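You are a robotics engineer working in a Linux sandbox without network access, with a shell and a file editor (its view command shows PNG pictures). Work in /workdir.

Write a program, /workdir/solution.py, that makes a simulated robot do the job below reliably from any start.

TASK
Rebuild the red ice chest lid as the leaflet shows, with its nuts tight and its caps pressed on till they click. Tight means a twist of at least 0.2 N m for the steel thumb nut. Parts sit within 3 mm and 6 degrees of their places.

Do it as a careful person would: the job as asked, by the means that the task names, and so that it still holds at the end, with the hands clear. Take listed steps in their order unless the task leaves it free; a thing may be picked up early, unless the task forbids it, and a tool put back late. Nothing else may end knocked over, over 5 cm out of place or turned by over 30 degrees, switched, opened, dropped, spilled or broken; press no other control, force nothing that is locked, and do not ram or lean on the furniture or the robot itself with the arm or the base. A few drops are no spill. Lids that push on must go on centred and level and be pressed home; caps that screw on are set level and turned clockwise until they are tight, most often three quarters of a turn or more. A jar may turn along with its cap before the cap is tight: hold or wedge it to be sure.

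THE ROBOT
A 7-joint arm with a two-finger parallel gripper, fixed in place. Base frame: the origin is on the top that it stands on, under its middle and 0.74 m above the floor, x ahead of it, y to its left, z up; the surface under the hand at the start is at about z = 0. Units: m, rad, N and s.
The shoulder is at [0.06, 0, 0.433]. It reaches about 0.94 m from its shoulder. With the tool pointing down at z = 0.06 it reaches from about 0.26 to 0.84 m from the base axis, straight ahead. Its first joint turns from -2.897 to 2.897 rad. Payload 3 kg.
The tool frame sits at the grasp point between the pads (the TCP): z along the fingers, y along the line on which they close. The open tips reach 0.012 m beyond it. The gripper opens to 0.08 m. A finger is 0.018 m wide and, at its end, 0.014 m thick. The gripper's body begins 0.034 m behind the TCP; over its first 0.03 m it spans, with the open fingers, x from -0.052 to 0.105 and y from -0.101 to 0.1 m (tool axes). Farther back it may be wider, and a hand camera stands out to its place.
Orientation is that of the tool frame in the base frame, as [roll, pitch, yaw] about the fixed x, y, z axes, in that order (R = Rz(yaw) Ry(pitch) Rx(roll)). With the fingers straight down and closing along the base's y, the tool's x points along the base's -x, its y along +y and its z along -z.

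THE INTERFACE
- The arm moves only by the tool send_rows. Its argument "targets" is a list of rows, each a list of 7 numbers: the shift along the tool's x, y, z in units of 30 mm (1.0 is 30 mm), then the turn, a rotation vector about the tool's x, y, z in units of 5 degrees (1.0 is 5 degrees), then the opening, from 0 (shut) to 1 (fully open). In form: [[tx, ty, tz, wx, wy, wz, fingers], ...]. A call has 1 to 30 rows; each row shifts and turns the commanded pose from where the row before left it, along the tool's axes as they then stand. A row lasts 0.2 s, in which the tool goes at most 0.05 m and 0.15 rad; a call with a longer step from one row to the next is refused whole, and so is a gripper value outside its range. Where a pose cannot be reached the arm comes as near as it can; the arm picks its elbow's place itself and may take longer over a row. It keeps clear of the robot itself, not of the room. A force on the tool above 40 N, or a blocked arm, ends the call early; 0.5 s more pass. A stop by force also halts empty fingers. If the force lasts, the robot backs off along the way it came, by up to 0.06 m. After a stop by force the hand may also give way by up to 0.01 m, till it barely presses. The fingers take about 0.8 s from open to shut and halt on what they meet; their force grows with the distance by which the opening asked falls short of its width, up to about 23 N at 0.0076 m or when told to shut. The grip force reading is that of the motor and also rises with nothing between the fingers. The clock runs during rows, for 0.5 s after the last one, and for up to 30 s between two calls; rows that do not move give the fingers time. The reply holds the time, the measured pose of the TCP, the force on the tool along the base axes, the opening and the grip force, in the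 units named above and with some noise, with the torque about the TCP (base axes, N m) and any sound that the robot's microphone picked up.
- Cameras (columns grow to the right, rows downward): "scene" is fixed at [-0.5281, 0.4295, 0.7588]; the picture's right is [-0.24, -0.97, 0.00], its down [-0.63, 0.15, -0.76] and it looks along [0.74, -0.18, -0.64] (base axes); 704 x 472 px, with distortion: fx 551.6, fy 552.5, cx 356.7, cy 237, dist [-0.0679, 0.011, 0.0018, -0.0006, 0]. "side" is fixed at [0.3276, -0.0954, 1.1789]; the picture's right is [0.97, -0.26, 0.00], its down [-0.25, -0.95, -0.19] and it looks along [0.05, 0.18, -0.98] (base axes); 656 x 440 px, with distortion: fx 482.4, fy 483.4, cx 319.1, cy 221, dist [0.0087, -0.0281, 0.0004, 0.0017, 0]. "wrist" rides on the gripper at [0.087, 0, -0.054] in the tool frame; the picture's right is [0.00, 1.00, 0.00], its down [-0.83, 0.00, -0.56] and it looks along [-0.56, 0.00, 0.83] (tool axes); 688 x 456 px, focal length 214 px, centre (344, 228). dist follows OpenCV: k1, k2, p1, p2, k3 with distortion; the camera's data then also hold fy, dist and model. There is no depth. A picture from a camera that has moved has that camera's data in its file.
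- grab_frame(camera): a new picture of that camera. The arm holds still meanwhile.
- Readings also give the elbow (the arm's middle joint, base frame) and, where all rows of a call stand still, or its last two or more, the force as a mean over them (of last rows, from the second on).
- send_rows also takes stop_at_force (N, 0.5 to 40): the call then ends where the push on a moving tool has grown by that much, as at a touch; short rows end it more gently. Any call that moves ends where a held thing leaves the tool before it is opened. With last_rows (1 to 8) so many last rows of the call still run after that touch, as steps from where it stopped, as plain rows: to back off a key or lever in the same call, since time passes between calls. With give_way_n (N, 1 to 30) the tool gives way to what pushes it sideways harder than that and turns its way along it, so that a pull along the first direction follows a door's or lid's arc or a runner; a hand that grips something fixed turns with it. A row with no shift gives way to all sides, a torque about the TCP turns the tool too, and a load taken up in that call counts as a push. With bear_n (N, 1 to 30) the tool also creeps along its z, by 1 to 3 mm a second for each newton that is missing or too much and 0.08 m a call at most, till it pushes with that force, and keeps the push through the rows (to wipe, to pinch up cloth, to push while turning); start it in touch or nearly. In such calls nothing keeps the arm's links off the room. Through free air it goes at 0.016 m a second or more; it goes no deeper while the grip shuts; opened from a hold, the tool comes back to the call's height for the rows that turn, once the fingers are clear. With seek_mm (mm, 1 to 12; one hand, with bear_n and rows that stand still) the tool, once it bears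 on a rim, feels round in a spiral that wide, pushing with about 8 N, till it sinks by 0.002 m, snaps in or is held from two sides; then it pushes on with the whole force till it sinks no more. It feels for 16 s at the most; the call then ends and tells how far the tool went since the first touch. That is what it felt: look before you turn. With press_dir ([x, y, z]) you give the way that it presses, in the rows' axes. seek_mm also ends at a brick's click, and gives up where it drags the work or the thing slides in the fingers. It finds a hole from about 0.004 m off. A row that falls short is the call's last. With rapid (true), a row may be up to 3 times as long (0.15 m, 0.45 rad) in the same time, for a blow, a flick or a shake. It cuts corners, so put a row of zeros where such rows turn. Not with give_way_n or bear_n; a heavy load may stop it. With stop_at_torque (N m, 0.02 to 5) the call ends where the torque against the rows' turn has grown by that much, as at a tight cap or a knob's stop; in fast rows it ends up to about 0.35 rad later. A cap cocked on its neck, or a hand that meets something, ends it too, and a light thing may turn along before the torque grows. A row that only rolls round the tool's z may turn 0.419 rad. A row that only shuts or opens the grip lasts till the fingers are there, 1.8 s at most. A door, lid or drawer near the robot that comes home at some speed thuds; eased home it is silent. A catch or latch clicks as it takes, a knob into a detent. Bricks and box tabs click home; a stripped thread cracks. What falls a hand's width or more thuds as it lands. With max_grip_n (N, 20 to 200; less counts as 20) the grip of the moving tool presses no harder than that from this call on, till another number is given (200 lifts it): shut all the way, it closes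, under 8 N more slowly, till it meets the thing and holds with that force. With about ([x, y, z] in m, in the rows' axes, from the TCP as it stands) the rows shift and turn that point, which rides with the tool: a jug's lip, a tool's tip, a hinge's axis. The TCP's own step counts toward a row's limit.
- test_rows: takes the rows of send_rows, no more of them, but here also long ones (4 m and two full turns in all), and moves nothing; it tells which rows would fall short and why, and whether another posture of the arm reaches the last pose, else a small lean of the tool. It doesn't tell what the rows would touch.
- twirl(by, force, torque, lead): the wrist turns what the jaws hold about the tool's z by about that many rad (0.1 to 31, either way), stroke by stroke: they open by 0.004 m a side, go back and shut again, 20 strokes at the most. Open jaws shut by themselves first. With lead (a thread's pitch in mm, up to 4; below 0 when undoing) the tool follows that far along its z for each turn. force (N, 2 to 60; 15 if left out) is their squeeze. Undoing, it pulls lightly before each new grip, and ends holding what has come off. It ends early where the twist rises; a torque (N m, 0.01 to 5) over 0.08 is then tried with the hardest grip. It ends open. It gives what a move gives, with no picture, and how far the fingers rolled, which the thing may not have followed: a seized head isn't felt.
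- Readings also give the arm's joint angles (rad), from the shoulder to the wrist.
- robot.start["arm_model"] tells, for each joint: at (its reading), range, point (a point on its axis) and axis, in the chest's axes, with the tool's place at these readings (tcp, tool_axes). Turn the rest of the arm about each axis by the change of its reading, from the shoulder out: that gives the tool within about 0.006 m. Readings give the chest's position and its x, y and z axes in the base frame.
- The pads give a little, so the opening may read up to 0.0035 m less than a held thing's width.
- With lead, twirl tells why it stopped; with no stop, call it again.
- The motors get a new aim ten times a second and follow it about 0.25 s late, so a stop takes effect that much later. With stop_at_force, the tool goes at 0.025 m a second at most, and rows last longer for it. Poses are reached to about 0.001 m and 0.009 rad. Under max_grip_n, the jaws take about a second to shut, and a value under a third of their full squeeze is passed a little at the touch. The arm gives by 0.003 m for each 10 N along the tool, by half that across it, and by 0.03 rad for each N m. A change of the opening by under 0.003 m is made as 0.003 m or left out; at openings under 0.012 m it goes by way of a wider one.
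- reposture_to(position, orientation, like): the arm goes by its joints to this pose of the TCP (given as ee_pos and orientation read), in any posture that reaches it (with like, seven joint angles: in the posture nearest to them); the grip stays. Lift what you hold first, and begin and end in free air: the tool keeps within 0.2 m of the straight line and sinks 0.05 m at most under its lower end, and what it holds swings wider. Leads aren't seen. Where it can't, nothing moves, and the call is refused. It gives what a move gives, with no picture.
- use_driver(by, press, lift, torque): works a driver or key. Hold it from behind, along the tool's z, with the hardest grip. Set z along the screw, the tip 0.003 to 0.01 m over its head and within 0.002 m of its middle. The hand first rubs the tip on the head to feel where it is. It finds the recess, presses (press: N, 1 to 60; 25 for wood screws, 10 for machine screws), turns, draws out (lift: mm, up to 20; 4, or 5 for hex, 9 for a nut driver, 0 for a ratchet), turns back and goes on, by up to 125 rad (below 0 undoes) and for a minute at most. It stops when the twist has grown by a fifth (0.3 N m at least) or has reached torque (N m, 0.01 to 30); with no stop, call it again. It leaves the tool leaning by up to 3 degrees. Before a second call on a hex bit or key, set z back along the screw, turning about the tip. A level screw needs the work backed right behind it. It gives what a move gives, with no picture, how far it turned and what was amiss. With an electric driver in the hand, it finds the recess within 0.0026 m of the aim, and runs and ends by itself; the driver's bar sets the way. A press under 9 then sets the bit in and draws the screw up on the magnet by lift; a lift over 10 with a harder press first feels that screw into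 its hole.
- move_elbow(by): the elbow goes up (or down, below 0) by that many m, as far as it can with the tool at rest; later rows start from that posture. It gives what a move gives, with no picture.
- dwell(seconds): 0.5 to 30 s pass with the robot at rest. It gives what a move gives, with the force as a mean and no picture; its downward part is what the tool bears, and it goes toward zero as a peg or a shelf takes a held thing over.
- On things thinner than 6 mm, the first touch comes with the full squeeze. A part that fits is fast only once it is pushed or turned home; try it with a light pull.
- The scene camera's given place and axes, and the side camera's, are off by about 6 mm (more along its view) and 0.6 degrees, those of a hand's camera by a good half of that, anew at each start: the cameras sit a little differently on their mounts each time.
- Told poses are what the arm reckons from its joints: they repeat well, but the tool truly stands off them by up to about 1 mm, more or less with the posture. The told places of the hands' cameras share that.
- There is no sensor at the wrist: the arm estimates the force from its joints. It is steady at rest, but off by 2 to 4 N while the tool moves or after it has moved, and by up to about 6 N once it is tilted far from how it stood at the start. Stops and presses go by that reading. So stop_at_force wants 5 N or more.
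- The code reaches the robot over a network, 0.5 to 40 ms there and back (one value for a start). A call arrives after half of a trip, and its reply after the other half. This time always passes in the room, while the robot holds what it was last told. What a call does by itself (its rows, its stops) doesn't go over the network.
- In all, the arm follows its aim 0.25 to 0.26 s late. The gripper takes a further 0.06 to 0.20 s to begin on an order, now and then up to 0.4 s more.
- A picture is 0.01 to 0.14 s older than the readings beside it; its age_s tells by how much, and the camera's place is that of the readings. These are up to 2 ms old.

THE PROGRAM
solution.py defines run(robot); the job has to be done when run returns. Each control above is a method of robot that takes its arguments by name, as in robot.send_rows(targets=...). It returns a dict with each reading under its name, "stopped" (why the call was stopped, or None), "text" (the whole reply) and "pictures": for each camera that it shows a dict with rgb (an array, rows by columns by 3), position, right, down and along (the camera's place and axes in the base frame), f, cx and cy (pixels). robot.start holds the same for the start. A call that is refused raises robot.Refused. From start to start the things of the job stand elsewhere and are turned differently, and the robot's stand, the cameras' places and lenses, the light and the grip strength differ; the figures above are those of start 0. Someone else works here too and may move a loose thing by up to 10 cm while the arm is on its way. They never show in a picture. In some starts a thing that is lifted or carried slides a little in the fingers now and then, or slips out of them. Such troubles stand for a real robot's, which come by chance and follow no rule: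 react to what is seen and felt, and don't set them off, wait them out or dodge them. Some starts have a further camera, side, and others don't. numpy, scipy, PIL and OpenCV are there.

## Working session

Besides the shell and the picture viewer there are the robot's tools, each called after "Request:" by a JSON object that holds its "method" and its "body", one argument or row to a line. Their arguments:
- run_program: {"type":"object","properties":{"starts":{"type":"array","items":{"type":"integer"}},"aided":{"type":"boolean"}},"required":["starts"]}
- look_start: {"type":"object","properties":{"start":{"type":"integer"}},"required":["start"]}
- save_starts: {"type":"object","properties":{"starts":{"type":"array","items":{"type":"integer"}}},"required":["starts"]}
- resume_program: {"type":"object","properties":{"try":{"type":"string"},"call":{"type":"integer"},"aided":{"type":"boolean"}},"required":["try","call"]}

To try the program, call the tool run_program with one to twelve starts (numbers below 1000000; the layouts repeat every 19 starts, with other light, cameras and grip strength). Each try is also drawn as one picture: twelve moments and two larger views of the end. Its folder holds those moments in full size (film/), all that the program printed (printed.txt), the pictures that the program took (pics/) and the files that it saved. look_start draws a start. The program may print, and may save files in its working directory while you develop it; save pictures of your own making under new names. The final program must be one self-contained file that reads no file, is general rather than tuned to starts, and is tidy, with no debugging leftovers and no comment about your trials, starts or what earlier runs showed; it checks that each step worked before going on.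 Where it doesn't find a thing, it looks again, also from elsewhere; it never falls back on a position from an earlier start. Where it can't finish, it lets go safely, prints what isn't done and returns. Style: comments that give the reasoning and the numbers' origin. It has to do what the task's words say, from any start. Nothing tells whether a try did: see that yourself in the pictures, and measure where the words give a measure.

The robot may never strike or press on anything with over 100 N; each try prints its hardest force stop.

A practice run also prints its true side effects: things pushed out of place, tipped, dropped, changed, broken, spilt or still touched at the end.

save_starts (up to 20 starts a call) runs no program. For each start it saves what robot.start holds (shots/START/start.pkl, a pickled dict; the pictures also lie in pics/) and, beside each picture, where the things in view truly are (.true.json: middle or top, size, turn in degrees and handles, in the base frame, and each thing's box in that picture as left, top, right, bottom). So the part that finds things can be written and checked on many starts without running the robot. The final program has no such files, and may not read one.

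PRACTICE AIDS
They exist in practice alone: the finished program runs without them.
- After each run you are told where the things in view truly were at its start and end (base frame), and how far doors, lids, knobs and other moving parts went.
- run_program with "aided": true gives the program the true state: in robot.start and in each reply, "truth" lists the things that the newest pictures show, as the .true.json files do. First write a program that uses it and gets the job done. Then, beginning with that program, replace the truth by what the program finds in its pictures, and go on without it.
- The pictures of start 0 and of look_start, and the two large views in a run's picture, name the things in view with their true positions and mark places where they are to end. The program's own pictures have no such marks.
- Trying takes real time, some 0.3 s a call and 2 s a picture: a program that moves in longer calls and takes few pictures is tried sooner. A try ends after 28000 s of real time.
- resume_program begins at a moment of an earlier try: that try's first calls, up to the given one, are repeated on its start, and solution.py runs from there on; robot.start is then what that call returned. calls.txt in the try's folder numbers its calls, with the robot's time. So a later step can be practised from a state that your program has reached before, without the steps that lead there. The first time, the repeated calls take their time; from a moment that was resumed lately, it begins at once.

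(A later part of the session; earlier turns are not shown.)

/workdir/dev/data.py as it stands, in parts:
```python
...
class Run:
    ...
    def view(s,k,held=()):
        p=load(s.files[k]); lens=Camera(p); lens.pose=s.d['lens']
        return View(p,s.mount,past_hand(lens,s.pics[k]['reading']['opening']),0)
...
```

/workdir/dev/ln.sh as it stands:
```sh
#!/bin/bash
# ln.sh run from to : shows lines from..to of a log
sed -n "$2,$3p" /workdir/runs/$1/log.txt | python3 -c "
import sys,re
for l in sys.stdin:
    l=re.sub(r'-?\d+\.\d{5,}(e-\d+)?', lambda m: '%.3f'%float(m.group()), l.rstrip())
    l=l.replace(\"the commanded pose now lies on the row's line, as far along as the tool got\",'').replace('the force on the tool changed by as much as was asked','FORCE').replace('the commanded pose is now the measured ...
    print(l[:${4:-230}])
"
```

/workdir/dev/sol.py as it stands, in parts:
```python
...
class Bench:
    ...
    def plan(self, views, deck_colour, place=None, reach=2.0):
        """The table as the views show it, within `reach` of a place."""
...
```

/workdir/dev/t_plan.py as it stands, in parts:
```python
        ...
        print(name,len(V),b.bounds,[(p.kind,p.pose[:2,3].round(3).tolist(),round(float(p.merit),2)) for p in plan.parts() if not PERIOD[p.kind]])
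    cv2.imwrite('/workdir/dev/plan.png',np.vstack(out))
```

Request:
{"method": "run_program", "body": {
  "starts": [126,117,114,123,130,115,118,120,121,122,124,129]
}}

```text
start 126: the program ran to its end; ended at 720 s after 390 calls; force stops 0; side effects: none; picture: runs/026_start126/film.png
truly, at the start (base frame, m): long foam block middle [0.544, 0.468, 0.015], turned 91.0 degrees; short foam block middle [0.139, 0.43, 0.015], turned -45.0 degrees; short foam block middle [0.329, 0.418, 0.015], turned 146.0 degrees; long foam block middle [0.228, 0.433, 0.015], turned -168.0 degrees; lid liner middle [-0.083, 0.332, 0.016], turned 95.0 degrees; hinge leaf middle [0.64, 0.32, 0.006], turned 66.0 degrees; hinge leaf middle [0.425, 0.168, 0.006], turned 152.0 degrees; latch catch middle [0.48, 0.343, 0.008], turned -91.0 degrees; steel thumb nut middle [0.429, 0.404, 0.009], turned -169.0 degrees; steel thumb nut middle [0.637, 0.407, 0.009], turned -113.0 degrees; steel thumb nut middle [0.402, 0.005, 0.009], turned -154.0 degrees; press cap middle [0.569, 0.344, 0.009], turned -59.0 degrees; press cap middle [0.441, 0.235, 0.009], turned -175.0 degrees; press cap middle [0.179, 0.121, 0.009], turned -9.0 degrees; press cap middle [0.509, 0.18, 0.009], turned -36.0 degrees; lid shell middle [0.21, 0.26, 0.022], turned 0.0 degrees
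truly, at the end (base frame, m): long foam block middle [0.121, 0.259, 0.023], turned 0.0 degrees; short foam block middle [0.239, 0.26, 0.023], turned 180.0 degrees; short foam block middle [0.18, 0.26, 0.023], turned 180.0 degrees; long foam block middle [0.299, 0.259, 0.023], turned 180.0 degrees; lid liner middle [-0.083, 0.332, 0.016], turned 95.0 degrees; hinge leaf middle [0.125, 0.345, 0.032], turned 0.0 degrees; hinge leaf middle [0.425, 0.168, 0.006], turned 152.0 degrees; latch catch middle [0.48, 0.343, 0.008], turned -91.0 degrees; steel thumb nut middle [0.429, 0.404, 0.009], turned -169.0 degrees; steel thumb nut middle [0.637, 0.407, 0.009], turned -113.0 degrees; steel thumb nut middle [0.402, 0.005, 0.009], turned -154.0 degrees; press cap middle [0.569, 0.344, 0.009], turned -59.0 degrees; press cap middle [0.441, 0.235, 0.009], turned -175.0 degrees; press cap middle [0.359, 0.079, 0.009], turned 21.0 degrees; press cap middle [0.509, 0.18, 0.009], turned -36.0 degrees; lid shell middle [0.21, 0.26, 0.022], turned 0.0 degrees
the short foam is not where it was seen; trying again
no hinge can be reached; trying again
no hinge can be reached; trying again
no hinge can be reached; trying again
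no hinge can be reached; trying again
no hinge can be reached; trying again
no hinge can be reached; trying again
no hinge can be reached; trying again
no hinge can be reached; trying again
no hinge can be reached; trying again
no hinge can be reached; trying again
Stopped, because no hinge can be reached. Not done: hinge, latch, nut, nut, nut, liner, cap, cap, cap, cap.

start 117: the program ran to its end; ended at 859 s after 421 calls; force stops 0; side effects: none; picture: runs/026_start117/film.png
truly, at the start (base frame, m): long foam block middle [0.361, 0.505, 0.015], turned 166.0 degrees; short foam block middle [-0.207, 0.418, 0.015], turned 98.0 degrees; short foam block middle [0.158, 0.445, 0.015], turned -108.0 degrees; long foam block middle [0.051, 0.436, 0.015], turned -43.0 degrees; lid liner middle [-0.283, 0.201, 0.016], turned 84.0 degrees; hinge leaf middle [0.333, 0.248, 0.006], turned 52.0 degrees; hinge leaf middle [0.46, 0.208, 0.006], turned 23.0 degrees; latch catch middle [0.247, 0.262, 0.008], turned -131.0 degrees; steel thumb nut middle [0.222, 0.079, 0.009], turned -166.0 degrees; steel thumb nut middle [0.316, 0.394, 0.009], turned 149.0 degrees; steel thumb nut middle [0.253, 0.35, 0.009], turned 161.0 degrees; press cap middle [0.187, 0.358, 0.009], turned 121.0 degrees; press cap middle [0.355, 0.163, 0.009], turned -69.0 degrees; press cap middle [0.278, 0.479, 0.009], turned -4.0 degrees; press cap middle [0.305, 0.072, 0.009], turned 111.0 degrees; lid leaflet middle [0.007, 0.596, 0.133], turned 0.0 degrees
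truly, at the end (base frame, m): long foam block middle [0.361, 0.505, 0.015], turned 166.0 degrees; short foam block middle [0.434, 0.23, 0.023], turned -89.0 degrees; short foam block middle [-0.395, 0.048, 0.015], turned -31.0 degrees; long foam block middle [0.433, 0.289, 0.023], turned -89.0 degrees; lid liner middle [-0.283, 0.201, 0.016], turned 84.0 degrees; hinge leaf middle [0.423, 0.416, 0.006], turned 60.0 degrees; hinge leaf middle [0.463, 0.0, 0.006], turned 1.0 degrees; latch catch middle [0.247, 0.262, 0.008], turned -131.0 degrees; steel thumb nut middle [0.222, 0.079, 0.009], turned -166.0 degrees; steel thumb nut middle [0.316, 0.394, 0.009], turned 149.0 degrees; steel thumb nut middle [0.253, 0.35, 0.009], turned 161.0 degrees; press cap middle [0.187, 0.358, 0.009], turned 121.0 degrees; press cap middle [0.373, -0.009, 0.009], turned -99.0 degrees; press cap middle [0.278, 0.479, 0.009], turned -4.0 degrees; press cap middle [0.372, -0.069, 0.009], turned -11.0 degrees; lid shell middle [0.433, 0.201, 0.022], turned -90.0 degrees
the short foam is not where it was seen; trying again
no short foam can be reached; trying again
no short foam can be reached; trying again
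no short foam can be reached; trying again
no short foam can be reached; trying again
no short foam can be reached; trying again
no short foam can be reached; trying again
no short foam can be reached; trying again
no short foam can be reached; trying again
no short foam can be reached; trying again
Stopped, because no short foam can be reached. Not done: short foam, long foam, hinge, hinge, latch, nut, nut, nut, liner, cap, cap, cap, cap, the lid back in its nest.

start 114: the program ran to its end; ended at 1589 s after 1025 calls; force stops 1, the hardest at 40 N; side effects: none; picture: runs/026_start114/film.png
truly, at the start (base frame, m): long foam block middle [0.357, 0.441, 0.015], turned 79.0 degrees; short foam block middle [0.079, 0.428, 0.015], turned 89.0 degrees; short foam block middle [0.541, 0.407, 0.015], turned -114.0 degrees; long foam block middle [0.184, 0.431, 0.015], turned 80.0 degrees; lid liner middle [-0.087, 0.325, 0.016], turned 77.0 degrees; hinge leaf middle [0.406, 0.233, 0.006], turned 52.0 degrees; hinge leaf middle [0.615, 0.243, 0.006], turned -177.0 degrees; latch catch middle [0.648, 0.434, 0.008], turned 145.0 degrees; steel thumb nut middle [0.475, 0.162, 0.009], turned -116.0 degrees; steel thumb nut middle [0.362, -0.013, 0.009], turned 170.0 degrees; steel thumb nut middle [0.321, 0.13, 0.009], turned 109.0 degrees; press cap middle [0.59, 0.133, 0.009], turned -41.0 degrees; press cap middle [0.488, 0.491, 0.009], turned -64.0 degrees; press cap middle [0.479, 0.337, 0.009], turned 142.0 degrees; press cap middle [0.222, 0.059, 0.009], turned -100.0 degrees; lid shell middle [0.21, 0.26, 0.022], turned 0.0 degrees
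truly, at the end (base frame, m): long foam block middle [0.299, 0.258, 0.023], turned -2.0 degrees; short foam block middle [0.24, 0.259, 0.023], turned -1.0 degrees; short foam block middle [0.181, 0.26, 0.023], turned -1.0 degrees; long foam block middle [0.123, 0.263, 0.023], turned 179.0 degrees; lid liner middle [0.211, 0.259, 0.042], turned -1.0 degrees; hinge leaf middle [0.128, 0.347, 0.032], turned -1.0 degrees; hinge leaf middle [0.298, 0.343, 0.032], turned -1.0 degrees; latch catch middle [0.209, 0.172, 0.034], turned -2.0 degrees; steel thumb nut middle [0.127, 0.339, 0.043], turned -72.0 degrees; steel thumb nut middle [0.297, 0.335, 0.043], turned -154.0 degrees; steel thumb nut middle [0.209, 0.183, 0.043], turned -161.0 degrees; press cap middle [0.082, 0.294, 0.039], turned 34.0 degrees; press cap middle [0.339, 0.225, 0.039], turned 71.0 degrees; press cap middle [0.081, 0.23, 0.039], turned -172.0 degrees; press cap middle [0.34, 0.289, 0.039], turned 153.0 degrees; lid shell middle [0.21, 0.26, 0.022], turned -1.0 degrees
the fingers did not get down to the long foam; trying again
the arm was stopped on its way: stopped in row 5: the held thing left the tool; the commanded pose is now the measured one; trying again
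the fingers closed to 0 mm on the cap; trying again
the arm was stopped on its way: stopped in row 10: the held thing left the tool; the commanded pose is now the measured one; trying again
The lid is rebuilt.

start 123: the program ran to its end; ended at 1489 s after 1005 calls; force stops 1, the hardest at 40 N; side effects: none; picture: runs/026_start123/film.png
truly, at the start (base frame, m): long foam block middle [0.298, 0.436, 0.015], turned 93.0 degrees; short foam block middle [0.057, 0.437, 0.015], turned 87.0 degrees; short foam block middle [0.406, 0.419, 0.015], turned 96.0 degrees; long foam block middle [0.172, 0.426, 0.015], turned 87.0 degrees; lid liner middle [-0.071, 0.311, 0.016], turned 91.0 degrees; hinge leaf middle [0.481, 0.125, 0.006], turned 86.0 degrees; hinge leaf middle [0.525, 0.509, 0.006], turned -14.0 degrees; latch catch middle [0.621, 0.449, 0.008], turned 67.0 degrees; steel thumb nut middle [0.16, 0.09, 0.009], turned 4.0 degrees; steel thumb nut middle [0.411, 0.288, 0.009], turned 2.0 degrees; steel thumb nut middle [0.399, 0.178, 0.009], turned 156.0 degrees; press cap middle [0.453, 0.278, 0.009], turned -56.0 degrees; press cap middle [0.501, 0.429, 0.009], turned 29.0 degrees; press cap middle [0.384, 0.118, 0.009], turned 149.0 degrees; press cap middle [0.504, 0.306, 0.009], turned -48.0 degrees
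truly, at the end (base frame, m): long foam block middle [0.299, 0.259, 0.023], turned 179.0 degrees; short foam block middle [0.181, 0.261, 0.023], turned -1.0 degrees; short foam block middle [0.24, 0.26, 0.023], turned 179.0 degrees; long foam block middle [0.122, 0.263, 0.023], turned -1.0 degrees; lid liner middle [0.211, 0.26, 0.042], turned 179.0 degrees; hinge leaf middle [0.128, 0.347, 0.032], turned -2.0 degrees; hinge leaf middle [0.297, 0.343, 0.032], turned -1.0 degrees; latch catch middle [0.209, 0.173, 0.033], turned -1.0 degrees; steel thumb nut middle [0.209, 0.183, 0.043], turned -9.0 degrees; steel thumb nut middle [0.127, 0.339, 0.043], turned 13.0 degrees; steel thumb nut middle [0.297, 0.335, 0.043], turned 161.0 degrees; press cap middle [0.082, 0.295, 0.039], turned -11.0 degrees; press cap middle [0.081, 0.231, 0.039], turned -107.0 degrees; press cap middle [0.34, 0.289, 0.039], turned 161.0 degrees; press cap middle [0.338, 0.225, 0.04], turned -50.0 degrees; lid shell middle [0.21, 0.26, 0.022], turned -1.0 degrees
The lid is rebuilt.

start 130: the program ran to its end; ended at 1472 s after 960 calls; force stops 1, the hardest at 40 N; side effects: none; picture: runs/026_start130/film.png
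truly, at the start (base frame, m): long foam block middle [0.423, 0.382, 0.015], turned -95.0 degrees; short foam block middle [0.06, 0.411, 0.015], turned 119.0 degrees; short foam block middle [0.358, 0.448, 0.015], turned 80.0 degrees; long foam block middle [0.249, 0.439, 0.015], turned 72.0 degrees; lid liner middle [-0.068, 0.315, 0.016], turned 89.0 degrees; hinge leaf middle [0.582, 0.137, 0.006], turned 111.0 degrees; hinge leaf middle [0.599, 0.306, 0.006], turned 177.0 degrees; latch catch middle [0.525, 0.507, 0.008], turned -93.0 degrees; steel thumb nut middle [0.424, 0.123, 0.009], turned -37.0 degrees; steel thumb nut middle [0.591, 0.204, 0.009], turned 78.0 degrees; steel thumb nut middle [0.454, 0.317, 0.009], turned 8.0 degrees; press cap middle [0.411, 0.29, 0.009], turned -177.0 degrees; press cap middle [0.526, 0.34, 0.009], turned -37.0 degrees; press cap middle [0.648, 0.374, 0.009], turned -23.0 degrees; press cap middle [0.427, 0.24, 0.009], turned 111.0 degrees; lid leaflet middle [0.21, 0.592, 0.133], turned 0.0 degrees
truly, at the end (base frame, m): long foam block middle [0.122, 0.26, 0.023], turned 0.0 degrees; short foam block middle [0.18, 0.26, 0.023], turned 180.0 degrees; short foam block middle [0.238, 0.26, 0.023], turned 0.0 degrees; long foam block middle [0.299, 0.259, 0.023], turned 0.0 degrees; lid liner middle [0.209, 0.259, 0.042], turned 0.0 degrees; hinge leaf middle [0.294, 0.345, 0.032], turned 0.0 degrees; hinge leaf middle [0.125, 0.345, 0.032], turned 0.0 degrees; latch catch middle [0.21, 0.172, 0.033], turned 0.0 degrees; steel thumb nut middle [0.21, 0.182, 0.043], turned 71.0 degrees; steel thumb nut middle [0.124, 0.336, 0.043], turned 114.0 degrees; steel thumb nut middle [0.294, 0.337, 0.043], turned 11.0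 degrees; press cap middle [0.339, 0.228, 0.039], turned -179.0 degrees; press cap middle [0.08, 0.291, 0.039], turned 160.0 degrees; press cap middle [0.081, 0.227, 0.039], turned -145.0 degrees; press cap middle [0.338, 0.292, 0.039], turned 126.0 degrees; lid shell middle [0.21, 0.259, 0.022], turned 0.0 degrees
the nut is not where it was seen; trying again
the liner stands 7 mm off its seat; trying again
The lid is rebuilt.

start 115: the program ran to its end; ended at 1147 s after 735 calls; force stops 1, the hardest at 40 N; side effects: none; picture: runs/026_start115/film.png
truly, at the start (base frame, m): long foam block middle [0.297, -0.432, 0.015], turned 104.0 degrees; short foam block middle [0.562, -0.426, 0.015], turned 52.0 degrees; short foam block middle [0.089, -0.339, 0.015], turned 168.0 degrees; long foam block middle [0.44, -0.455, 0.015], turned -100.0 degrees; lid liner middle [0.665, -0.207, 0.016], turned -82.0 degrees; hinge leaf middle [0.168, -0.351, 0.006], turned -118.0 degrees; hinge leaf middle [0.202, -0.432, 0.006], turned -23.0 degrees; latch catch middle [0.123, -0.461, 0.008], turned 94.0 degrees; steel thumb nut middle [0.024, -0.517, 0.009], turned -73.0 degrees; steel thumb nut middle [0.153, -0.176, 0.009], turned 125.0 degrees; steel thumb nut middle [0.172, -0.065, 0.009], turned 107.0 degrees; press cap middle [0.239, -0.001, 0.009], turned -6.0 degrees; press cap middle [0.238, -0.115, 0.009], turned -51.0 degrees; press cap middle [0.139, -0.251, 0.009], turned -85.0 degrees; press cap middle [-0.037, -0.28, 0.009], turned -124.0 degrees; lid shell middle [0.39, -0.26, 0.022], turned 180.0 degrees
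truly, at the end (base frame, m): long foam block middle [0.48, -0.261, 0.023], turned 180.0 degrees; short foam block middle [0.361, -0.259, 0.023], turned 1.0 degrees; short foam block middle [0.421, -0.26, 0.023], turned 180.0 degrees; long foam block middle [0.303, -0.259, 0.023], turned 180.0 degrees; lid liner middle [0.391, -0.26, 0.042], turned 180.0 degrees; hinge leaf middle [0.304, -0.345, 0.032], turned 179.0 degrees; hinge leaf middle [0.475, -0.346, 0.032], turned 180.0 degrees; latch catch middle [0.391, -0.172, 0.033], turned -180.0 degrees; steel thumb nut middle [0.475, -0.337, 0.043], turned -40.0 degrees; steel thumb nut middle [0.305, -0.336, 0.043], turned -10.0 degrees; steel thumb nut middle [0.391, -0.182, 0.043], turned 93.0 degrees; press cap middle [0.262, -0.29, 0.039], turned 170.0 degrees; press cap middle [0.262, -0.226, 0.039], turned -126.0 degrees; press cap middle [0.52, -0.292, 0.039], turned 50.0 degrees; press cap middle [0.52, -0.228, 0.039], turned -49.0 degrees; lid shell middle [0.391, -0.259, 0.022], turned 180.0 degrees
The lid is rebuilt.

start 118: the program ran to its end; ended at 1237 s after 887 calls; force stops 0; side effects: none; picture: runs/026_start118/film.png
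truly, at the start (base frame, m): long foam block middle [0.318, -0.429, 0.015], turned -82.0 degrees; short foam block middle [0.543, -0.402, 0.015], turned 96.0 degrees; short foam block middle [0.137, -0.324, 0.015], turned -103.0 degrees; long foam block middle [0.435, -0.432, 0.015], turned -121.0 degrees; lid liner middle [0.671, -0.233, 0.016], turned -99.0 degrees; hinge leaf middle [0.375, -0.066, 0.006], turned -27.0 degrees; hinge leaf middle [0.254, 0.042, 0.006], turned -132.0 degrees; latch catch middle [0.034, -0.212, 0.008], turned -153.0 degrees; steel thumb nut middle [0.121, -0.243, 0.009], turned 44.0 degrees; steel thumb nut middle [0.225, -0.417, 0.009], turned 73.0 degrees; steel thumb nut middle [0.045, -0.146, 0.009], turned 43.0 degrees; press cap middle [0.207, -0.334, 0.009], turned 38.0 degrees; press cap middle [0.301, -0.038, 0.009], turned -18.0 degrees; press cap middle [0.071, -0.397, 0.009], turned 58.0 degrees; press cap middle [0.047, -0.445, 0.009], turned 121.0 degrees; lid shell middle [0.39, -0.26, 0.022], turned 180.0 degrees
truly, at the end (base frame, m): long foam block middle [0.302, -0.258, 0.023], turned -1.0 degrees; short foam block middle [0.361, -0.259, 0.023], turned 179.0 degrees; short foam block middle [0.42, -0.26, 0.023], turned 0.0 degrees; long foam block middle [0.48, -0.261, 0.023], turned 180.0 degrees; lid liner middle [0.391, -0.26, 0.042], turned 0.0 degrees; hinge leaf middle [0.476, -0.346, 0.032], turned -180.0 degrees; hinge leaf middle [0.305, -0.344, 0.032], turned 180.0 degrees; latch catch middle [0.392, -0.172, 0.033], turned 180.0 degrees; steel thumb nut middle [0.305, -0.336, 0.043], turned 148.0 degrees; steel thumb nut middle [0.475, -0.337, 0.043], turned 73.0 degrees; steel thumb nut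 middle [0.391, -0.183, 0.043], turned 41.0 degrees; press cap middle [0.519, -0.293, 0.039], turned 68.0 degrees; press cap middle [0.261, -0.291, 0.039], turned -170.0 degrees; press cap middle [0.262, -0.227, 0.039], turned 103.0 degrees; press cap middle [0.52, -0.229, 0.039], turned -165.0 degrees; lid shell middle [0.391, -0.26, 0.022], turned 180.0 degrees
The lid is rebuilt.

start 120: the program ran to its end; ended at 1272 s after 867 calls; force stops 0; side effects: none; picture: runs/026_start120/film.png
truly, at the start (base frame, m): long foam block middle [0.415, 0.007, 0.015], turned -2.0 degrees; short foam block middle [0.408, 0.234, 0.015], turned 1.0 degrees; short foam block middle [0.422, -0.101, 0.015], turned -2.0 degrees; long foam block middle [0.415, 0.127, 0.015], turned -3.0 degrees; lid liner middle [0.25, 0.371, 0.016], turned -15.0 degrees; hinge leaf middle [0.447, -0.268, 0.006], turned 66.0 degrees; hinge leaf middle [0.319, -0.208, 0.006], turned 71.0 degrees; latch catch middle [0.568, -0.25, 0.008], turned 177.0 degrees; steel thumb nut middle [0.193, -0.12, 0.009], turned -8.0 degrees; steel thumb nut middle [0.139, -0.279, 0.009], turned -56.0 degrees; steel thumb nut middle [0.491, -0.097, 0.009], turned 72.0 degrees; press cap middle [0.23, -0.235, 0.009], turned 125.0 degrees; press cap middle [0.309, -0.135, 0.009], turned 72.0 degrees; press cap middle [0.266, -0.118, 0.009], turned -98.0 degrees; press cap middle [0.355, -0.098, 0.009], turned 134.0 degrees; lid leaflet middle [0.576, 0.157, 0.133], turned -87.0 degrees
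truly, at the end (base frame, m): long foam block middle [0.258, 0.177, 0.023], turned 90.0 degrees; short foam block middle [0.258, 0.118, 0.023], turned -90.0 degrees; long foam block middle [0.259, 0.0, 0.023], turned 90.0 degrees; lid liner middle [0.258, 0.088, 0.042], turned 90.0 degrees; hinge leaf middle [0.344, 0.174, 0.032], turned -91.0 degrees; hinge leaf middle [0.345, 0.005, 0.032], turned -90.0 degrees; latch catch middle [0.171, 0.088, 0.034], turned -90.0 degrees; steel thumb nut middle [0.182, 0.089, 0.043], turned -47.0 degrees; steel thumb nut middle [0.336, 0.004, 0.043], turned -145.0 degrees; steel thumb nut middle [0.336, 0.174, 0.043], turned -95.0 degrees; press cap middle [0.291, 0.218, 0.039], turned 4.0 degrees; press cap middle [0.227, -0.04, 0.039], turned -49.0 degrees; press cap middle [0.291, -0.04, 0.039], turned -95.0 degrees; press cap middle [0.227, 0.218, 0.039], turned -16.0 degrees; lid shell middle [0.259, 0.089, 0.022], turned -90.0 degrees; lid leaflet middle [0.576, 0.157, 0.133], turned -87.0 degrees
the fingers did not get down to the hinge; trying again
The lid is rebuilt.

start 121: the program ran to its end; ended at 1261 s after 947 calls; force stops 0; side effects: none; picture: runs/026_start121/film.png
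truly, at the start (base frame, m): long foam block middle [0.429, -0.098, 0.015], turned -88.0 degrees; short foam block middle [0.43, 0.183, 0.015], turned 94.0 degrees; short foam block middle [0.417, -0.174, 0.015], turned 147.0 degrees; long foam block middle [0.422, 0.036, 0.015], turned -103.0 degrees; lid liner middle [0.223, 0.264, 0.016], turned -10.0 degrees; hinge leaf middle [0.169, -0.215, 0.006], turned 123.0 degrees; hinge leaf middle [0.311, -0.405, 0.006], turned -64.0 degrees; latch catch middle [0.521, -0.285, 0.008], turned -37.0 degrees; steel thumb nut middle [0.192, -0.42, 0.009], turned 42.0 degrees; steel thumb nut middle [0.186, -0.337, 0.009], turned 124.0 degrees; steel thumb nut middle [0.386, -0.379, 0.009], turned 69.0 degrees; press cap middle [0.251, -0.19, 0.009], turned 177.0 degrees; press cap middle [0.206, -0.278, 0.009], turned -97.0 degrees; press cap middle [0.286, -0.327, 0.009], turned -63.0 degrees
truly, at the end (base frame, m): long foam block middle [0.259, -0.097, 0.023], turned -90.0 degrees; short foam block middle [0.259, -0.038, 0.023], turned 90.0 degrees; short foam block middle [0.258, 0.021, 0.023], turned 90.0 degrees; long foam block middle [0.259, 0.08, 0.023], turned -90.0 degrees; lid liner middle [0.259, -0.008, 0.042], turned -90.0 degrees; hinge leaf middle [0.345, -0.093, 0.032], turned -90.0 degrees; hinge leaf middle [0.345, 0.077, 0.032], turned -90.0 degrees; latch catch middle [0.171, -0.01, 0.034], turned -89.0 degrees; steel thumb nut middle [0.336, -0.094, 0.043], turned 82.0 degrees; steel thumb nut middle [0.182, -0.009, 0.043], turned 169.0 degrees; steel thumb nut middle [0.336, 0.076, 0.043], turned 108.0 degrees; press cap middle [0.227, -0.138, 0.039], turned 117.0 degrees; press cap middle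 [0.291, 0.12, 0.039], turned 10.0 degrees; press cap middle [0.227, 0.12, 0.039], turned 11.0 degrees; press cap middle [0.291, -0.138, 0.039], turned 73.0 degrees; lid shell middle [0.259, -0.009, 0.022], turned -90.0 degrees
the hinge is not where it was seen; trying again
The lid is rebuilt.

start 122: the program ran to its end; ended at 1109 s after 695 calls; force stops 1, the hardest at 40 N; side effects: none; picture: runs/026_start122/film.png
truly, at the start (base frame, m): long foam block middle [0.594, -0.006, 0.015], turned 60.0 degrees; short foam block middle [0.415, 0.194, 0.015], turned -28.0 degrees; short foam block middle [0.62, -0.106, 0.015], turned 133.0 degrees; long foam block middle [0.532, 0.092, 0.015], turned 28.0 degrees; lid liner middle [0.235, 0.197, 0.016], turned 49.0 degrees; hinge leaf middle [0.761, -0.117, 0.006], turned -124.0 degrees; hinge leaf middle [0.301, -0.206, 0.006], turned 69.0 degrees; latch catch middle [0.688, -0.142, 0.008], turned -47.0 degrees; steel thumb nut middle [0.817, -0.06, 0.009], turned -1.0 degrees; steel thumb nut middle [0.577, -0.275, 0.009], turned -18.0 degrees; steel thumb nut middle [0.753, -0.268, 0.009], turned -151.0 degrees; press cap middle [0.57, -0.187, 0.009], turned 149.0 degrees; press cap middle [0.61, -0.345, 0.009], turned -75.0 degrees; press cap middle [0.771, -0.042, 0.009], turned 51.0 degrees; press cap middle [0.539, -0.305, 0.009], turned 179.0 degrees; lid shell middle [0.403, -0.035, 0.022], turned -45.0 degrees
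truly, at the end (base frame, m): long foam block middle [0.342, 0.028, 0.023], turned -46.0 degrees; short foam block middle [0.383, -0.014, 0.023], turned -46.0 degrees; short foam block middle [0.424, -0.057, 0.023], turned 135.0 degrees; long foam block middle [0.465, -0.099, 0.023], turned 134.0 degrees; lid liner middle [0.404, -0.035, 0.042], turned 134.0 degrees; hinge leaf middle [0.523, -0.037, 0.032], turned -46.0 degrees; hinge leaf middle [0.406, 0.085, 0.032], turned -46.0 degrees; latch catch middle [0.341, -0.096, 0.034], turned -46.0 degrees; steel thumb nut middle [0.348, -0.089, 0.043], turned -40.0 degrees; steel thumb nut middle [0.4, 0.079, 0.043], turned 7.0 degrees; steel thumb nut middle [0.518, -0.043, 0.043], turned -154.0 degrees; press cap middle [0.291, 0.035, 0.039], turned -82.0 degrees; press cap middle [0.47, -0.15, 0.04], turned -62.0 degrees; press cap middle [0.516, -0.106, 0.039], turned 110.0 degrees; press cap middle [0.337, 0.08, 0.039], turned -136.0 degrees; lid shell middle [0.403, -0.035, 0.022], turned -46.0 degrees
the arm was stopped on its way: stopped in row 10: the held thing left the tool; the commanded pose is now the measured one; trying again
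the arm was stopped on its way: stopped in row 11: the held thing left the tool; the commanded pose is now the measured one; trying again
The lid is rebuilt.

start 124: the program ran to its end; ended at 1080 s after 655 calls; force stops 0; side effects: none; picture: runs/026_start124/film.png
truly, at the start (base frame, m): long foam block middle [0.552, -0.597, 0.015], turned 84.0 degrees; short foam block middle [0.4, -0.209, 0.015], turned -6.0 degrees; short foam block middle [0.192, -0.555, 0.015], turned -174.0 degrees; long foam block middle [0.428, -0.315, 0.015], turned -13.0 degrees; lid liner middle [0.326, -0.054, 0.016], turned 2.0 degrees; hinge leaf middle [0.434, -0.66, 0.006], turned 102.0 degrees; hinge leaf middle [0.387, -0.568, 0.006], turned 154.0 degrees; latch catch middle [0.428, -0.453, 0.008], turned -84.0 degrees; steel thumb nut middle [0.28, -0.685, 0.009], turned -23.0 degrees; steel thumb nut middle [0.291, -0.51, 0.009], turned -67.0 degrees; steel thumb nut middle [0.066, -0.37, 0.009], turned 44.0 degrees; press cap middle [0.13, -0.573, 0.009], turned 70.0 degrees; press cap middle [0.103, -0.297, 0.009], turned 145.0 degrees; press cap middle [0.084, -0.596, 0.009], turned -153.0 degrees; press cap middle [0.141, -0.492, 0.009], turned 71.0 degrees; lid leaflet middle [0.593, -0.32, 0.133], turned -91.0 degrees
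truly, at the end (base frame, m): long foam block middle [0.259, -0.398, 0.023], turned 89.0 degrees; short foam block middle [0.26, -0.338, 0.023], turned -91.0 degrees; short foam block middle [0.261, -0.279, 0.023], turned -91.0 degrees; long foam block middle [0.262, -0.22, 0.023], turned 89.0 degrees; lid liner middle [0.26, -0.309, 0.042], turned -91.0 degrees; hinge leaf middle [0.348, -0.226, 0.032], turned -91.0 degrees; hinge leaf middle [0.344, -0.396, 0.032], turned -91.0 degrees; latch catch middle [0.173, -0.307, 0.034], turned -91.0 degrees; steel thumb nut middle [0.183, -0.308, 0.043], turned -50.0 degrees; steel thumb nut middle [0.335, -0.396, 0.043], turned -76.0 degrees; steel thumb nut middle [0.339, -0.226, 0.043], turned 81.0 degrees; press cap middle [0.294, -0.181, 0.039], turned 114.0 degrees; press cap middle [0.29, -0.439, 0.039], turned 172.0 degrees; press cap middle [0.226, -0.438, 0.039], turned -143.0 degrees; press cap middle [0.231, -0.18, 0.039], turned -124.0 degrees; lid shell middle [0.26, -0.31, 0.022], turned -91.0 degrees
the long foam slipped out of the fingers; trying again
the hinge is not where it was seen; trying again
The lid is rebuilt.

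start 129: the program ran to its end; ended at 1101 s after 709 calls; force stops 0; side effects: none; picture: runs/026_start129/film.png
truly, at the start (base frame, m): long foam block middle [0.611, -0.031, 0.015], turned 44.0 degrees; short foam block middle [0.436, 0.14, 0.015], turned 36.0 degrees; short foam block middle [0.879, -0.098, 0.015], turned -174.0 degrees; long foam block middle [0.529, 0.087, 0.015], turned 51.0 degrees; lid liner middle [0.264, 0.145, 0.016], turned 37.0 degrees; hinge leaf middle [0.624, -0.232, 0.006], turned -82.0 degrees; hinge leaf middle [0.728, -0.284, 0.006], turned -37.0 degrees; latch catch middle [0.675, -0.123, 0.008], turned -68.0 degrees; steel thumb nut middle [0.558, -0.27, 0.009], turned 0.0 degrees; steel thumb nut middle [0.435, -0.359, 0.009], turned 109.0 degrees; steel thumb nut middle [0.597, -0.31, 0.009], turned -45.0 degrees; press cap middle [0.512, -0.413, 0.009], turned -53.0 degrees; press cap middle [0.773, -0.2, 0.009], turned 17.0 degrees; press cap middle [0.856, -0.187, 0.009], turned -100.0 degrees; press cap middle [0.766, -0.152, 0.009], turned 34.0 degrees; lid shell middle [0.438, -0.071, 0.022], turned -45.0 degrees
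truly, at the end (base frame, m): long foam block middle [0.376, -0.007, 0.023], turned 135.0 degrees; short foam block middle [0.417, -0.05, 0.023], turned -47.0 degrees; short foam block middle [0.458, -0.093, 0.023], turned 135.0 degrees; long foam block middle [0.499, -0.135, 0.023], turned 135.0 degrees; lid liner middle [0.437, -0.071, 0.042], turned 134.0 degrees; hinge leaf middle [0.44, 0.049, 0.032], turned -46.0 degrees; hinge leaf middle [0.56, -0.073, 0.032], turned -48.0 degrees; latch catch middle [0.375, -0.133, 0.034], turned -46.0 degrees; steel thumb nut middle [0.553, -0.078, 0.043], turned -18.0 degrees; steel thumb nut middle [0.434, 0.044, 0.043], turned 132.0 degrees; steel thumb nut middle [0.383, -0.124, 0.043], turned -50.0 degrees; press cap middle [0.326, 0.0, 0.039], turned 83.0 degrees; press cap middle [0.372, 0.044, 0.039], turned 46.0 degrees; press cap middle [0.551, -0.141, 0.039], turned -101.0 degrees; press cap middle [0.505, -0.186, 0.039], turned 15.0 degrees; lid shell middle [0.438, -0.071, 0.022], turned -46.0 degrees
the short foam is not where it was seen; trying again
The lid is rebuilt.
```

```bash
cd /workdir; grep -n "#" runs/026_start126/log.txt | grep -v "hardship\|study\|down\|pressed" | sed -n 1,70p | cut -c1-210
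```

```text
22:# leaflet [ -6. 239.]
36:# listed [('liner', [-0.085, 0.332], 0.84), ('long foam', [0.542, 0.469], 0.9), ('short foam', [0.328, 0.418], 0.84), ('short foam', [0.138, 0.429], 0.82), ('long foam', [0.228, 0.432], 0.76), ('latch', [0.4
42:# follow 0.8 454 [-0.51 -1.14] 0.11403330301561265
57:# inspect [('nut', 0.27, 51), ('cap', 0.7, 71)] [-1.85 -3.15  0.  ]
73:# pick cap at [ -29.83 -139.16    0.  ] cost 5.1 price 2.9 lean 49  
78:# inspect [('cap', 0.74, 37)] [0.27 0.27 0.  ]
89:# ===== long foam cpu 23
90:# pick long foam at [332. 210.   0.] cost 1.3 price 0.3 lean 0  
94:# inspect [('long foam', 0.93, 89), ('short foam', 0.77, 60)] [0.8  0.62 0.  ]
98:# last look 0.93 56 [ 0.6  -0.23  0.  ]
113:# shell 0.65 105 [ 1.02 -0.1   0.66  1.68] [0.15 0.12 0.1  1.53]
121:# follow 0.61 317 [0.08 0.27] -0.0235377244812004
131:# shell 0.6 97 [ 1.35 -0.79  0.48 -1.32] [0.13 0.1  0.09 1.79]
153:# follow 0.63 308 [ 0.34 -0.3 ] -0.012249000454116093
154:# verify long foam 0.75 69 [-0.36  0.48] -0.40942268223360173
155:# ===== short foam cpu 28
156:# pick short foam at [118. 158.   0.] cost 0.7 price 0.0 lean 0  
160:# inspect [('short foam', 0.88, 69), ('long foam', 0.47, 45)] [-0.05  0.84  0.  ]
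164:# last look 0.88 49 [0.07 0.36 0.  ]
171:# shell 0.95 146 [ 0.09  0.92 -0.4  -0.4 ] [0.15 0.08 0.12 1.1 ]
194:# follow 0.55 236 [-0.39  0.19] 0.07353450878207983
195:# verify short foam 0.64 47 [0.71 1.53] 0.06491756229149623
196:# ===== short foam cpu 33
197:# pick short foam at [-72. 168.   0.] cost 0.5 price 0.0 lean 0  
201:# inspect [('short foam', 0.85, 66), ('long foam', 0.5, 48)] [0.34 0.65 0.  ]
205:# last look 0.22 12 [-2.82  6.85  0.  ]
207:# pick short foam at [-71.66 168.66   0.  ] cost 0.3 price 0.0 lean 0  
211:# inspect [('short foam', 0.26, 20)] [7.27 7.46 0.  ]
212:##  the short foam is not where it was seen; trying again
220:# listed [('short foam', [0.046, 0.44], 0.88), ('long foam', [0.226, 0.433], 0.87)]
221:# pick short foam at [-163.66  178.66    0.  ] cost 1.0 price 0.6 lean 0  
225:# inspect [('short foam', 0.76, 59), ('long foam', 0.52, 50)] [-0.49 -0.25  0.  ]
229:# last look 0.55 31 [-0.07  0.35  0.  ]
236:# shell 0.98 81 [ 0.95  1.32 -0.03 -2.02] [0.27 0.1  0.12 1.87]
258:# follow 0.61 222 [0.25 0.01] -0.0017372545168219534
259:# verify short foam 0.62 46 [-1.53  1.72] -0.00299865285461552
260:# ===== long foam cpu 39
261:# pick long foam at [ 16.34 172.66   0.  ] cost 0.3 price 0.0 lean 0  
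265:# inspect [('long foam', 0.89, 85), ('short foam', 0.74, 58)] [0.46 0.71 0.  ]
269:# last look 0.66 49 [ 0.31 -0.41  0.  ]
275:# shell 0.95 82 [-0.79  1.31  0.65 -1.48] [0.17 0.09 0.13 1.12]
297:# follow 0.65 184 [-0.26 -0.06] 0.05903720947821187
298:# verify long foam 0.5 46 [-0.65  0.16] -0.6536565820785762
299:# ===== hinge cpu 41
300:# pick hinge at [436.  60.   0.] cost 0.3 price 0.0 lean 0  
304:# inspect [('hinge', 0.92, 183), ('hinge', 0.36, 75), ('latch', 0.33, 60), ('latch', 0.56, 106)] [ 0.52 -0.96  0.  ]
308:# last look 0.92 146 [0.35 0.22 0.  ]
316:# shell 1.0 62 [ 0.58  0.02 -0.01 -5.61] [0.32 0.5  0.49 1.99]
338:# follow 0.6 157 [0.16 0.08] -0.149762388730294
339:# verify hinge 0.54 213 [-0.31 -0.56] -0.37511498141955696
340:# ===== hinge cpu 42
346:# inspect [('latch', 0.34, 107), ('hinge', 0.44, 153), ('hinge', 0.31, 113), ('latch', 0.47, 149)] [ 7.34 11.85  0.  ]
352:# inspect [('latch', 0.67, 248), ('hinge', 0.41, 157), ('hinge', 0.44, 172), ('latch', 0.4, 150)] [0.73 1.02 0.  ]
375:# listed [('liner', [-0.085, 0.334], 0.85), ('latch', [0.49, 0.344], 1.0), ('latch', [0.428, 0.177], 1.0), ('nut', [0.428, 0.405], 0.83), ('nut', [0.636, 0.406], 0.81), ('nut', [0.401, 0.005], 0.79), ('cap'
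380:# change [0.05 0.22 0.05] 0.2
389:# studied hinge [ 52.04 232.73  19.18] 0.48 tilt 89.39299360254437
390:# change [0.03 0.17 0.03] 0.17
408:# studied hinge [ 33.61 170.9   13.49] 0.63 tilt 29.99999999999999
409:##  no hinge can be reached; trying again
420:# listed []
421:# no hinge can be reached
422:##  no hinge can be reached; trying again
432:# listed []
433:# no hinge can be reached
434:##  no hinge can be reached; trying again
444:# listed []
445:# no hinge can be reached
446:##  no hinge can be reached; trying again
456:# listed []
457:# no hinge can be reached
```

```bash
cd /workdir; grep -n "#" runs/026_start117/log.txt | grep -v "hardship\|study\|down\|pressed" | sed -n 1,64p | cut -c1-210
```

```text
22:# leaflet [ -6. 242.]
51:# listed [('liner', [-0.283, 0.2], 0.89), ('long foam', [0.36, 0.505], 0.88), ('short foam', [0.158, 0.444], 0.87), ('long foam', [0.052, 0.435], 0.85), ('short foam', [-0.208, 0.418], 0.85), ('hinge', [0.46
57:# follow 0.88 467 [-0.25 -0.21] 0.011253402326345316
66:# site [ 0.42 -0.06] -90.0
82:# pick cap at [342. -98.   0.] cost 0.2 price 0.0 lean 0  
87:# inspect [('cap', 0.8, 41), ('nut', 0.36, 33)] [1.32 0.38 0.  ]
98:# pick hinge at [330. -18.   0.] cost 0.1 price 0.0 lean 0  
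102:# inspect [('hinge', 0.79, 163), ('hinge', 0.53, 108), ('latch', 0.45, 85), ('latch', 0.56, 103)] [-0.13 -1.15  0.  ]
106:# last look 0.63 111 [0.12 0.03 0.  ]
115:# pick hinge at [452. -60.   0.] cost 0.1 price 0.0 lean 0  
119:# inspect [('hinge', 0.83, 171), ('hinge', 0.46, 93), ('latch', 0.34, 65), ('latch', 0.44, 81)] [ 1.15 -1.73  0.  ]
123:# last look 0.69 122 [ 0.73 -1.02  0.  ]
132:# pick cap at [ 292. -188.    0.] cost 0.8 price 0.0 lean 0  
136:# inspect [('cap', 0.82, 42), ('nut', 0.38, 34)] [ 1.03 -0.76  0.  ]
149:# pick long foam at [ 42. 176.   0.] cost 0.2 price 0.0 lean 0  
154:# inspect [('long foam', 0.97, 93), ('short foam', 0.72, 56)] [-0.24  0.32  0.  ]
158:# last look 0.96 72 [0.02 0.38 0.  ]
169:# pick short foam at [148. 184.   0.] cost 0.8 price 0.6 lean 0  
175:# inspect [('short foam', 0.99, 77), ('long foam', 0.56, 54)] [0.21 0.65 0.  ]
179:# last look 0.71 41 [0.24 1.1  0.  ]
192:# pick shell at [-0.25 -0.21  0.  ] cost 3.2 price 1.9 lean 15  
199:# shell 0.86 229 [0.56 0.14 0.28 2.78] [0.09 0.07 0.08 0.76]
217:# follow 0.86 492 [0.95 2.07] 0.47877027356473983
218:# ===== long foam cpu 62
219:# pick long foam at [480. 240.   0.] cost 0.2 price 0.0 lean 0  
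223:# inspect [('long foam', 0.94, 90)] [1.31 0.2  0.  ]
227:# last look 0.99 79 [ 0.19 -0.34  0.  ]
233:# shell 0.98 177 [1.47 0.54 0.23 0.53] [0.08 0.1  0.09 0.93]
255:# follow 0.8 388 [-0.01  0.96] -0.037846644711215835
256:# verify long foam 0.93 86 [1.21 0.63] 0.6235117237035559
257:# ===== short foam cpu 65
258:# pick short foam at [-218.  160.    0.] cost 0.9 price 0.2 lean 0  
263:# inspect [('short foam', 0.96, 75), ('long foam', 0.6, 58)] [ 1.52 -0.8   0.  ]
267:# last look 0.65 40 [-0.01 -0.01  0.  ]
275:# shell 0.93 151 [-0.11  0.67  0.19  0.66] [0.05 0.09 0.08 0.87]
297:# follow 0.78 328 [-0.04 -0.34] -0.006526053020280043
298:# verify short foam 0.84 62 [1.01 0.88] 0.14456203761388725
299:# ===== short foam cpu 68
300:# pick short foam at [-360. -270.    0.] cost 1.0 price 0.0 lean 0  
306:# inspect [('short foam', 0.97, 76)] [ 0.43 -1.17  0.  ]
310:# last look 0.31 16 [ 3.66 -7.78  0.  ]
312:# pick short foam at [-359.58 -271.17    0.  ] cost 0.7 price 0.0 lean 0  
316:# inspect [('short foam', 0.36, 28)] [-5.62 -6.68  0.  ]
317:##  the short foam is not where it was seen; trying again
325:# listed [('latch', [-0.378, 0.055], 0.5)]
335:# inspect [('long foam', 0.6, 116), ('short foam', 0.51, 80)] [ 1.65 -0.3   0.  ]
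371:# listed [('liner', [-0.283, 0.2], 0.92), ('long foam', [0.361, 0.505], 1.0), ('hinge', [0.43, 0.411], 1.0), ('hinge', [0.462, -0.009], 1.0), ('latch', [0.257, 0.254], 0.75), ('latch', [-0.378, 0.059], 0.51
379:# change [0.39 0.37 0.02] 0.16
386:# studied short foam [389.7  380.25  27.7 ] 0.0 tilt 25.000000000000004
387:# change [0.5  0.02 0.04] 0.12
395:# studied short foam [487.55  19.82  25.75] 0.02 tilt 21.386438440547646
396:# change [0.39 0.32 0.05] 0.09
403:# studied short foam [403.73 311.33  65.28] 0.17 tilt 10.018439441958908
410:# spot [0.24 0.04 0.02] 0.12
411:# spot [0.14 0.38 0.02] 0.11
412:# spot [0.21 0.43 0.02] 0.11
448:# spot [-0.38  0.07  0.02] 0.39
455:# studied short foam [-383.57   54.71   27.91] 0.43 tilt 21.08138010090726
456:# spot [-0.2   0.52  0.02] 0.13
457:# spot [0.21 0.53 0.02] 0.12
458:##  no short foam can be reached; trying again
466:# listed []
467:# no short foam can be reached
468:##  no short foam can be reached; trying again
```

```bash
cd /workdir; bash dev/ln.sh 026_start117 444 462 170; bash dev/ln.sh 026_start126 340 353 150; grep "# listed" runs/026_start126/log.txt | head -1 | cut -c1-700; cd dev; cat > t_show.py <<'EOF'
"""t_show.py run:k run:k ... : pictures side by side"""
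from data import *
ims=[]
for a in sys.argv[1:]:
    n,k=a.split(':'); im=Run(n).view(int(k)).rgb.astype(np.uint8)[...,::-1].copy(); cv2.putText(im,a,(5,20),0,0.6,(0,255,255),2); ims.append(im)
while len(ims)%2: ims.append(ims[0]*0)
cv2.imwrite('/workdir/dev/plan.png',np.vstack([np.hstack(ims[i:i+2]) for i in range(0,len(ims),2)]))
EOF
```

```text
351 t659 repo [0.304,-0.197,0.226] -> [0.304,-0.1973,0.2266] F [0.1,0.1,-0.4] T [0.09,0.19,0.21] op 0.0801 0.0 q [-0.34,-0.17,-0.33,2.85,-0.24,0.67,-3.26]
352 t661 repo [-0.018,-0.364,0.232] -> [-0.0179,-0.3641,0.2319] F [-0.4,1.2,1.6] T [-0.24,0.15,0.14] op 0.0801 0.2 q [-1.32,-0.07,-0.47,2.74,-0.12,0.58,-3.08]
353 t663 repo [-0.359,-0.102,0.24] -> [-0.3594,-0.1015,0.239] F [-0.9,0.2,1.0] T [-0.07,-0.04,0.24] op 0.0801 0.0 q [-2.44,0.03,-0.46,2.63,0.03,0.48,-2.92]
354 grab_frame pic 80
# spot [-0.38  0.07  0.02] 0.39
355 t667 repo [-0.334,-0.01,0.07] -> [-0.3333,-0.0102,0.0693] F [0.4,-0.6,-0.7] T [0.11,0.08,0.25] op 0.0801 0.1 q [-2.32,0.71,-0.6,2.67,-0.14,-0.22,-1.6]
356 grab_frame pic 81
357 t669 repo [-0.421,-0.011,0.07] -> [-0.4205,-0.0103,0.0698] F [-0.4,0.9,-0.6] T [-0.19,0.11,0.05] op 0.0801 0.2 q [-2.34,0.81,-0.61,2.22,0.39,0.52,-1.13]
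358 grab_frame pic 82
359 t671 repo [-0.377,-0.022,0.07] -> [-0.3772,-0.022,0.07] F [-1.4,2.7,-0.6] T [-0.42,-0.03,0.1] op 0.0801 0.0 q [-2.46,0.66,-0.49,2.46,-0.24,0.18,-1.07]
360 grab_frame pic 83
# studied short foam [-383.57   54.71   27.91] 0.43 tilt 21.081
# spot [-0.2   0.52  0.02] 0.13
# spot [0.21 0.53 0.02] 0.12
##  no short foam can be reached; trying again
361 t680 rows [0,0,0,0,0,0,80,1] -> [-0.3773,-0.022,0.07] F [-1.36,2.48,-0.7] T [-0.38,-0.02,0.11] op 0.0801 0.1
362 t692 repo [-0.285,-0.003,0.176] -> [-0.2842,-0.0033,0.1756] F [-0.4,0.4,-0.3] T [-0.09,0.06,0.25] op 0.0801 0.0 q [-2.63,0.2,-0.18,2.96,0.75,-0.34,-3.02]
363 grab_frame pic 84
364 t698 repo [-0.331,-0.035,0.148] -> [-0.3317,-0.0351,0.1481] F [-1.7,0.6,-0.3] T [-0.11,0,0.1] op 0.0801 0.0 q [-1.85,0.54,-0.82,2.72,0.76,0.06,0.83]
# ===== hinge cpu 42
245 t397 rows [0,0,0,0,0,0,80,1] -> [0.2093,0.4026,0.1185] F [0.22,-2.39,-2.0] T [0.23,-0.03,0.21] op 0.0796 0.0
246 t400 repo [0.482,0.206,0.088] -> [0.483,0.2061,0.0874] F [-1.2,1.4,-0.1] T [-0.11,-0.04,0.15] op 0.0796 0.1 q [0.46,0.55,0,2.42,0,0.18,-0.07]
247 grab_frame pic 51
248 t402 repo [0.457,0.118,0.088] -> [0.4575,0.1183,0.0876] F [-0.2,0.7,-1.9] T [-0.05,0.04,0.1] op 0.0796 0.0 q [0.3,0.49,-0.01,2.59,0.01,0.06,1.34]
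249 grab_frame pic 52
# inspect [('latch',0.34,107),('hinge',0.44,153),('hinge',0.31,113),('latch',0.47,149)] [ 7.34 11.85  0.  ]
250 t403 rows [0,0,0,0,0,0,80,1] -> [0.4575,0.1184,0.0875] F [-0.31,0.64,-1.84] T [-0.04,0.02,0.09] op 0.0796 0.0
251 t405 repo [0.51,0.287,0.088] -> [0.5099,0.2873,0.0875] F [-3.2,1.8,-1.6] T [-0.14,-0.17,0.18] op 0.0796 0.2 q [0.58,0.64,-0.01,2.2,0.02,0.3,1.61]
252 grab_frame pic 53
253 t408 repo [0.496,0.352,0.072] -> [0.4965,0.3521,0.0716] F [0.3,0.9,0.6] T [-0.19,0.06,0.1] op 0.0796 0.0 q [0.68,0.72,0,2.09,-0.01,0.33,0.16]
254 grab_frame pic 54
# inspect [('latch',0.67,248),('hinge',0.41,157),('hinge',0.44,172),('latch',0.4,150)] [0.73 1.02 0.  ]
255 t409 rows [0,0,0,0,0,0,80,1] -> [0.4965,0.352,0.0716] F [0.49,1.07,0.64] T [-0.23,0.09,0.1] op 0.0796 0.0
# listed [('liner', [-0.085, 0.332], 0.84), ('long foam', [0.542, 0.469], 0.9), ('short foam', [0.328, 0.418], 0.84), ('short foam', [0.138, 0.429], 0.82), ('long foam', [0.228, 0.432], 0.76), ('latch', [0.489, 0.343], 0.8), ('hinge', [0.645, 0.318], 0.72), ('latch', [0.42, 0.165], 0.68), ('nut', [0.428, 0.405], 0.81), ('nut', [0.399, 0.005], 0.79), ('nut', [0.634, 0.408], 0.77), ('cap', [0.567, 0.345], 0.7), ('cap', [0.437, 0.235], 0.68), ('cap', [0.506, 0.181], 0.66), ('nut', [0.18, 0.125], 0.54)]
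```

```bash
cd /workdir/dev; python3 t_show.py 026_start117:80 026_start117:81 026_start117:83 026_start126:51 026_start126:52 026_start126:54
```

```text
(no output)
```

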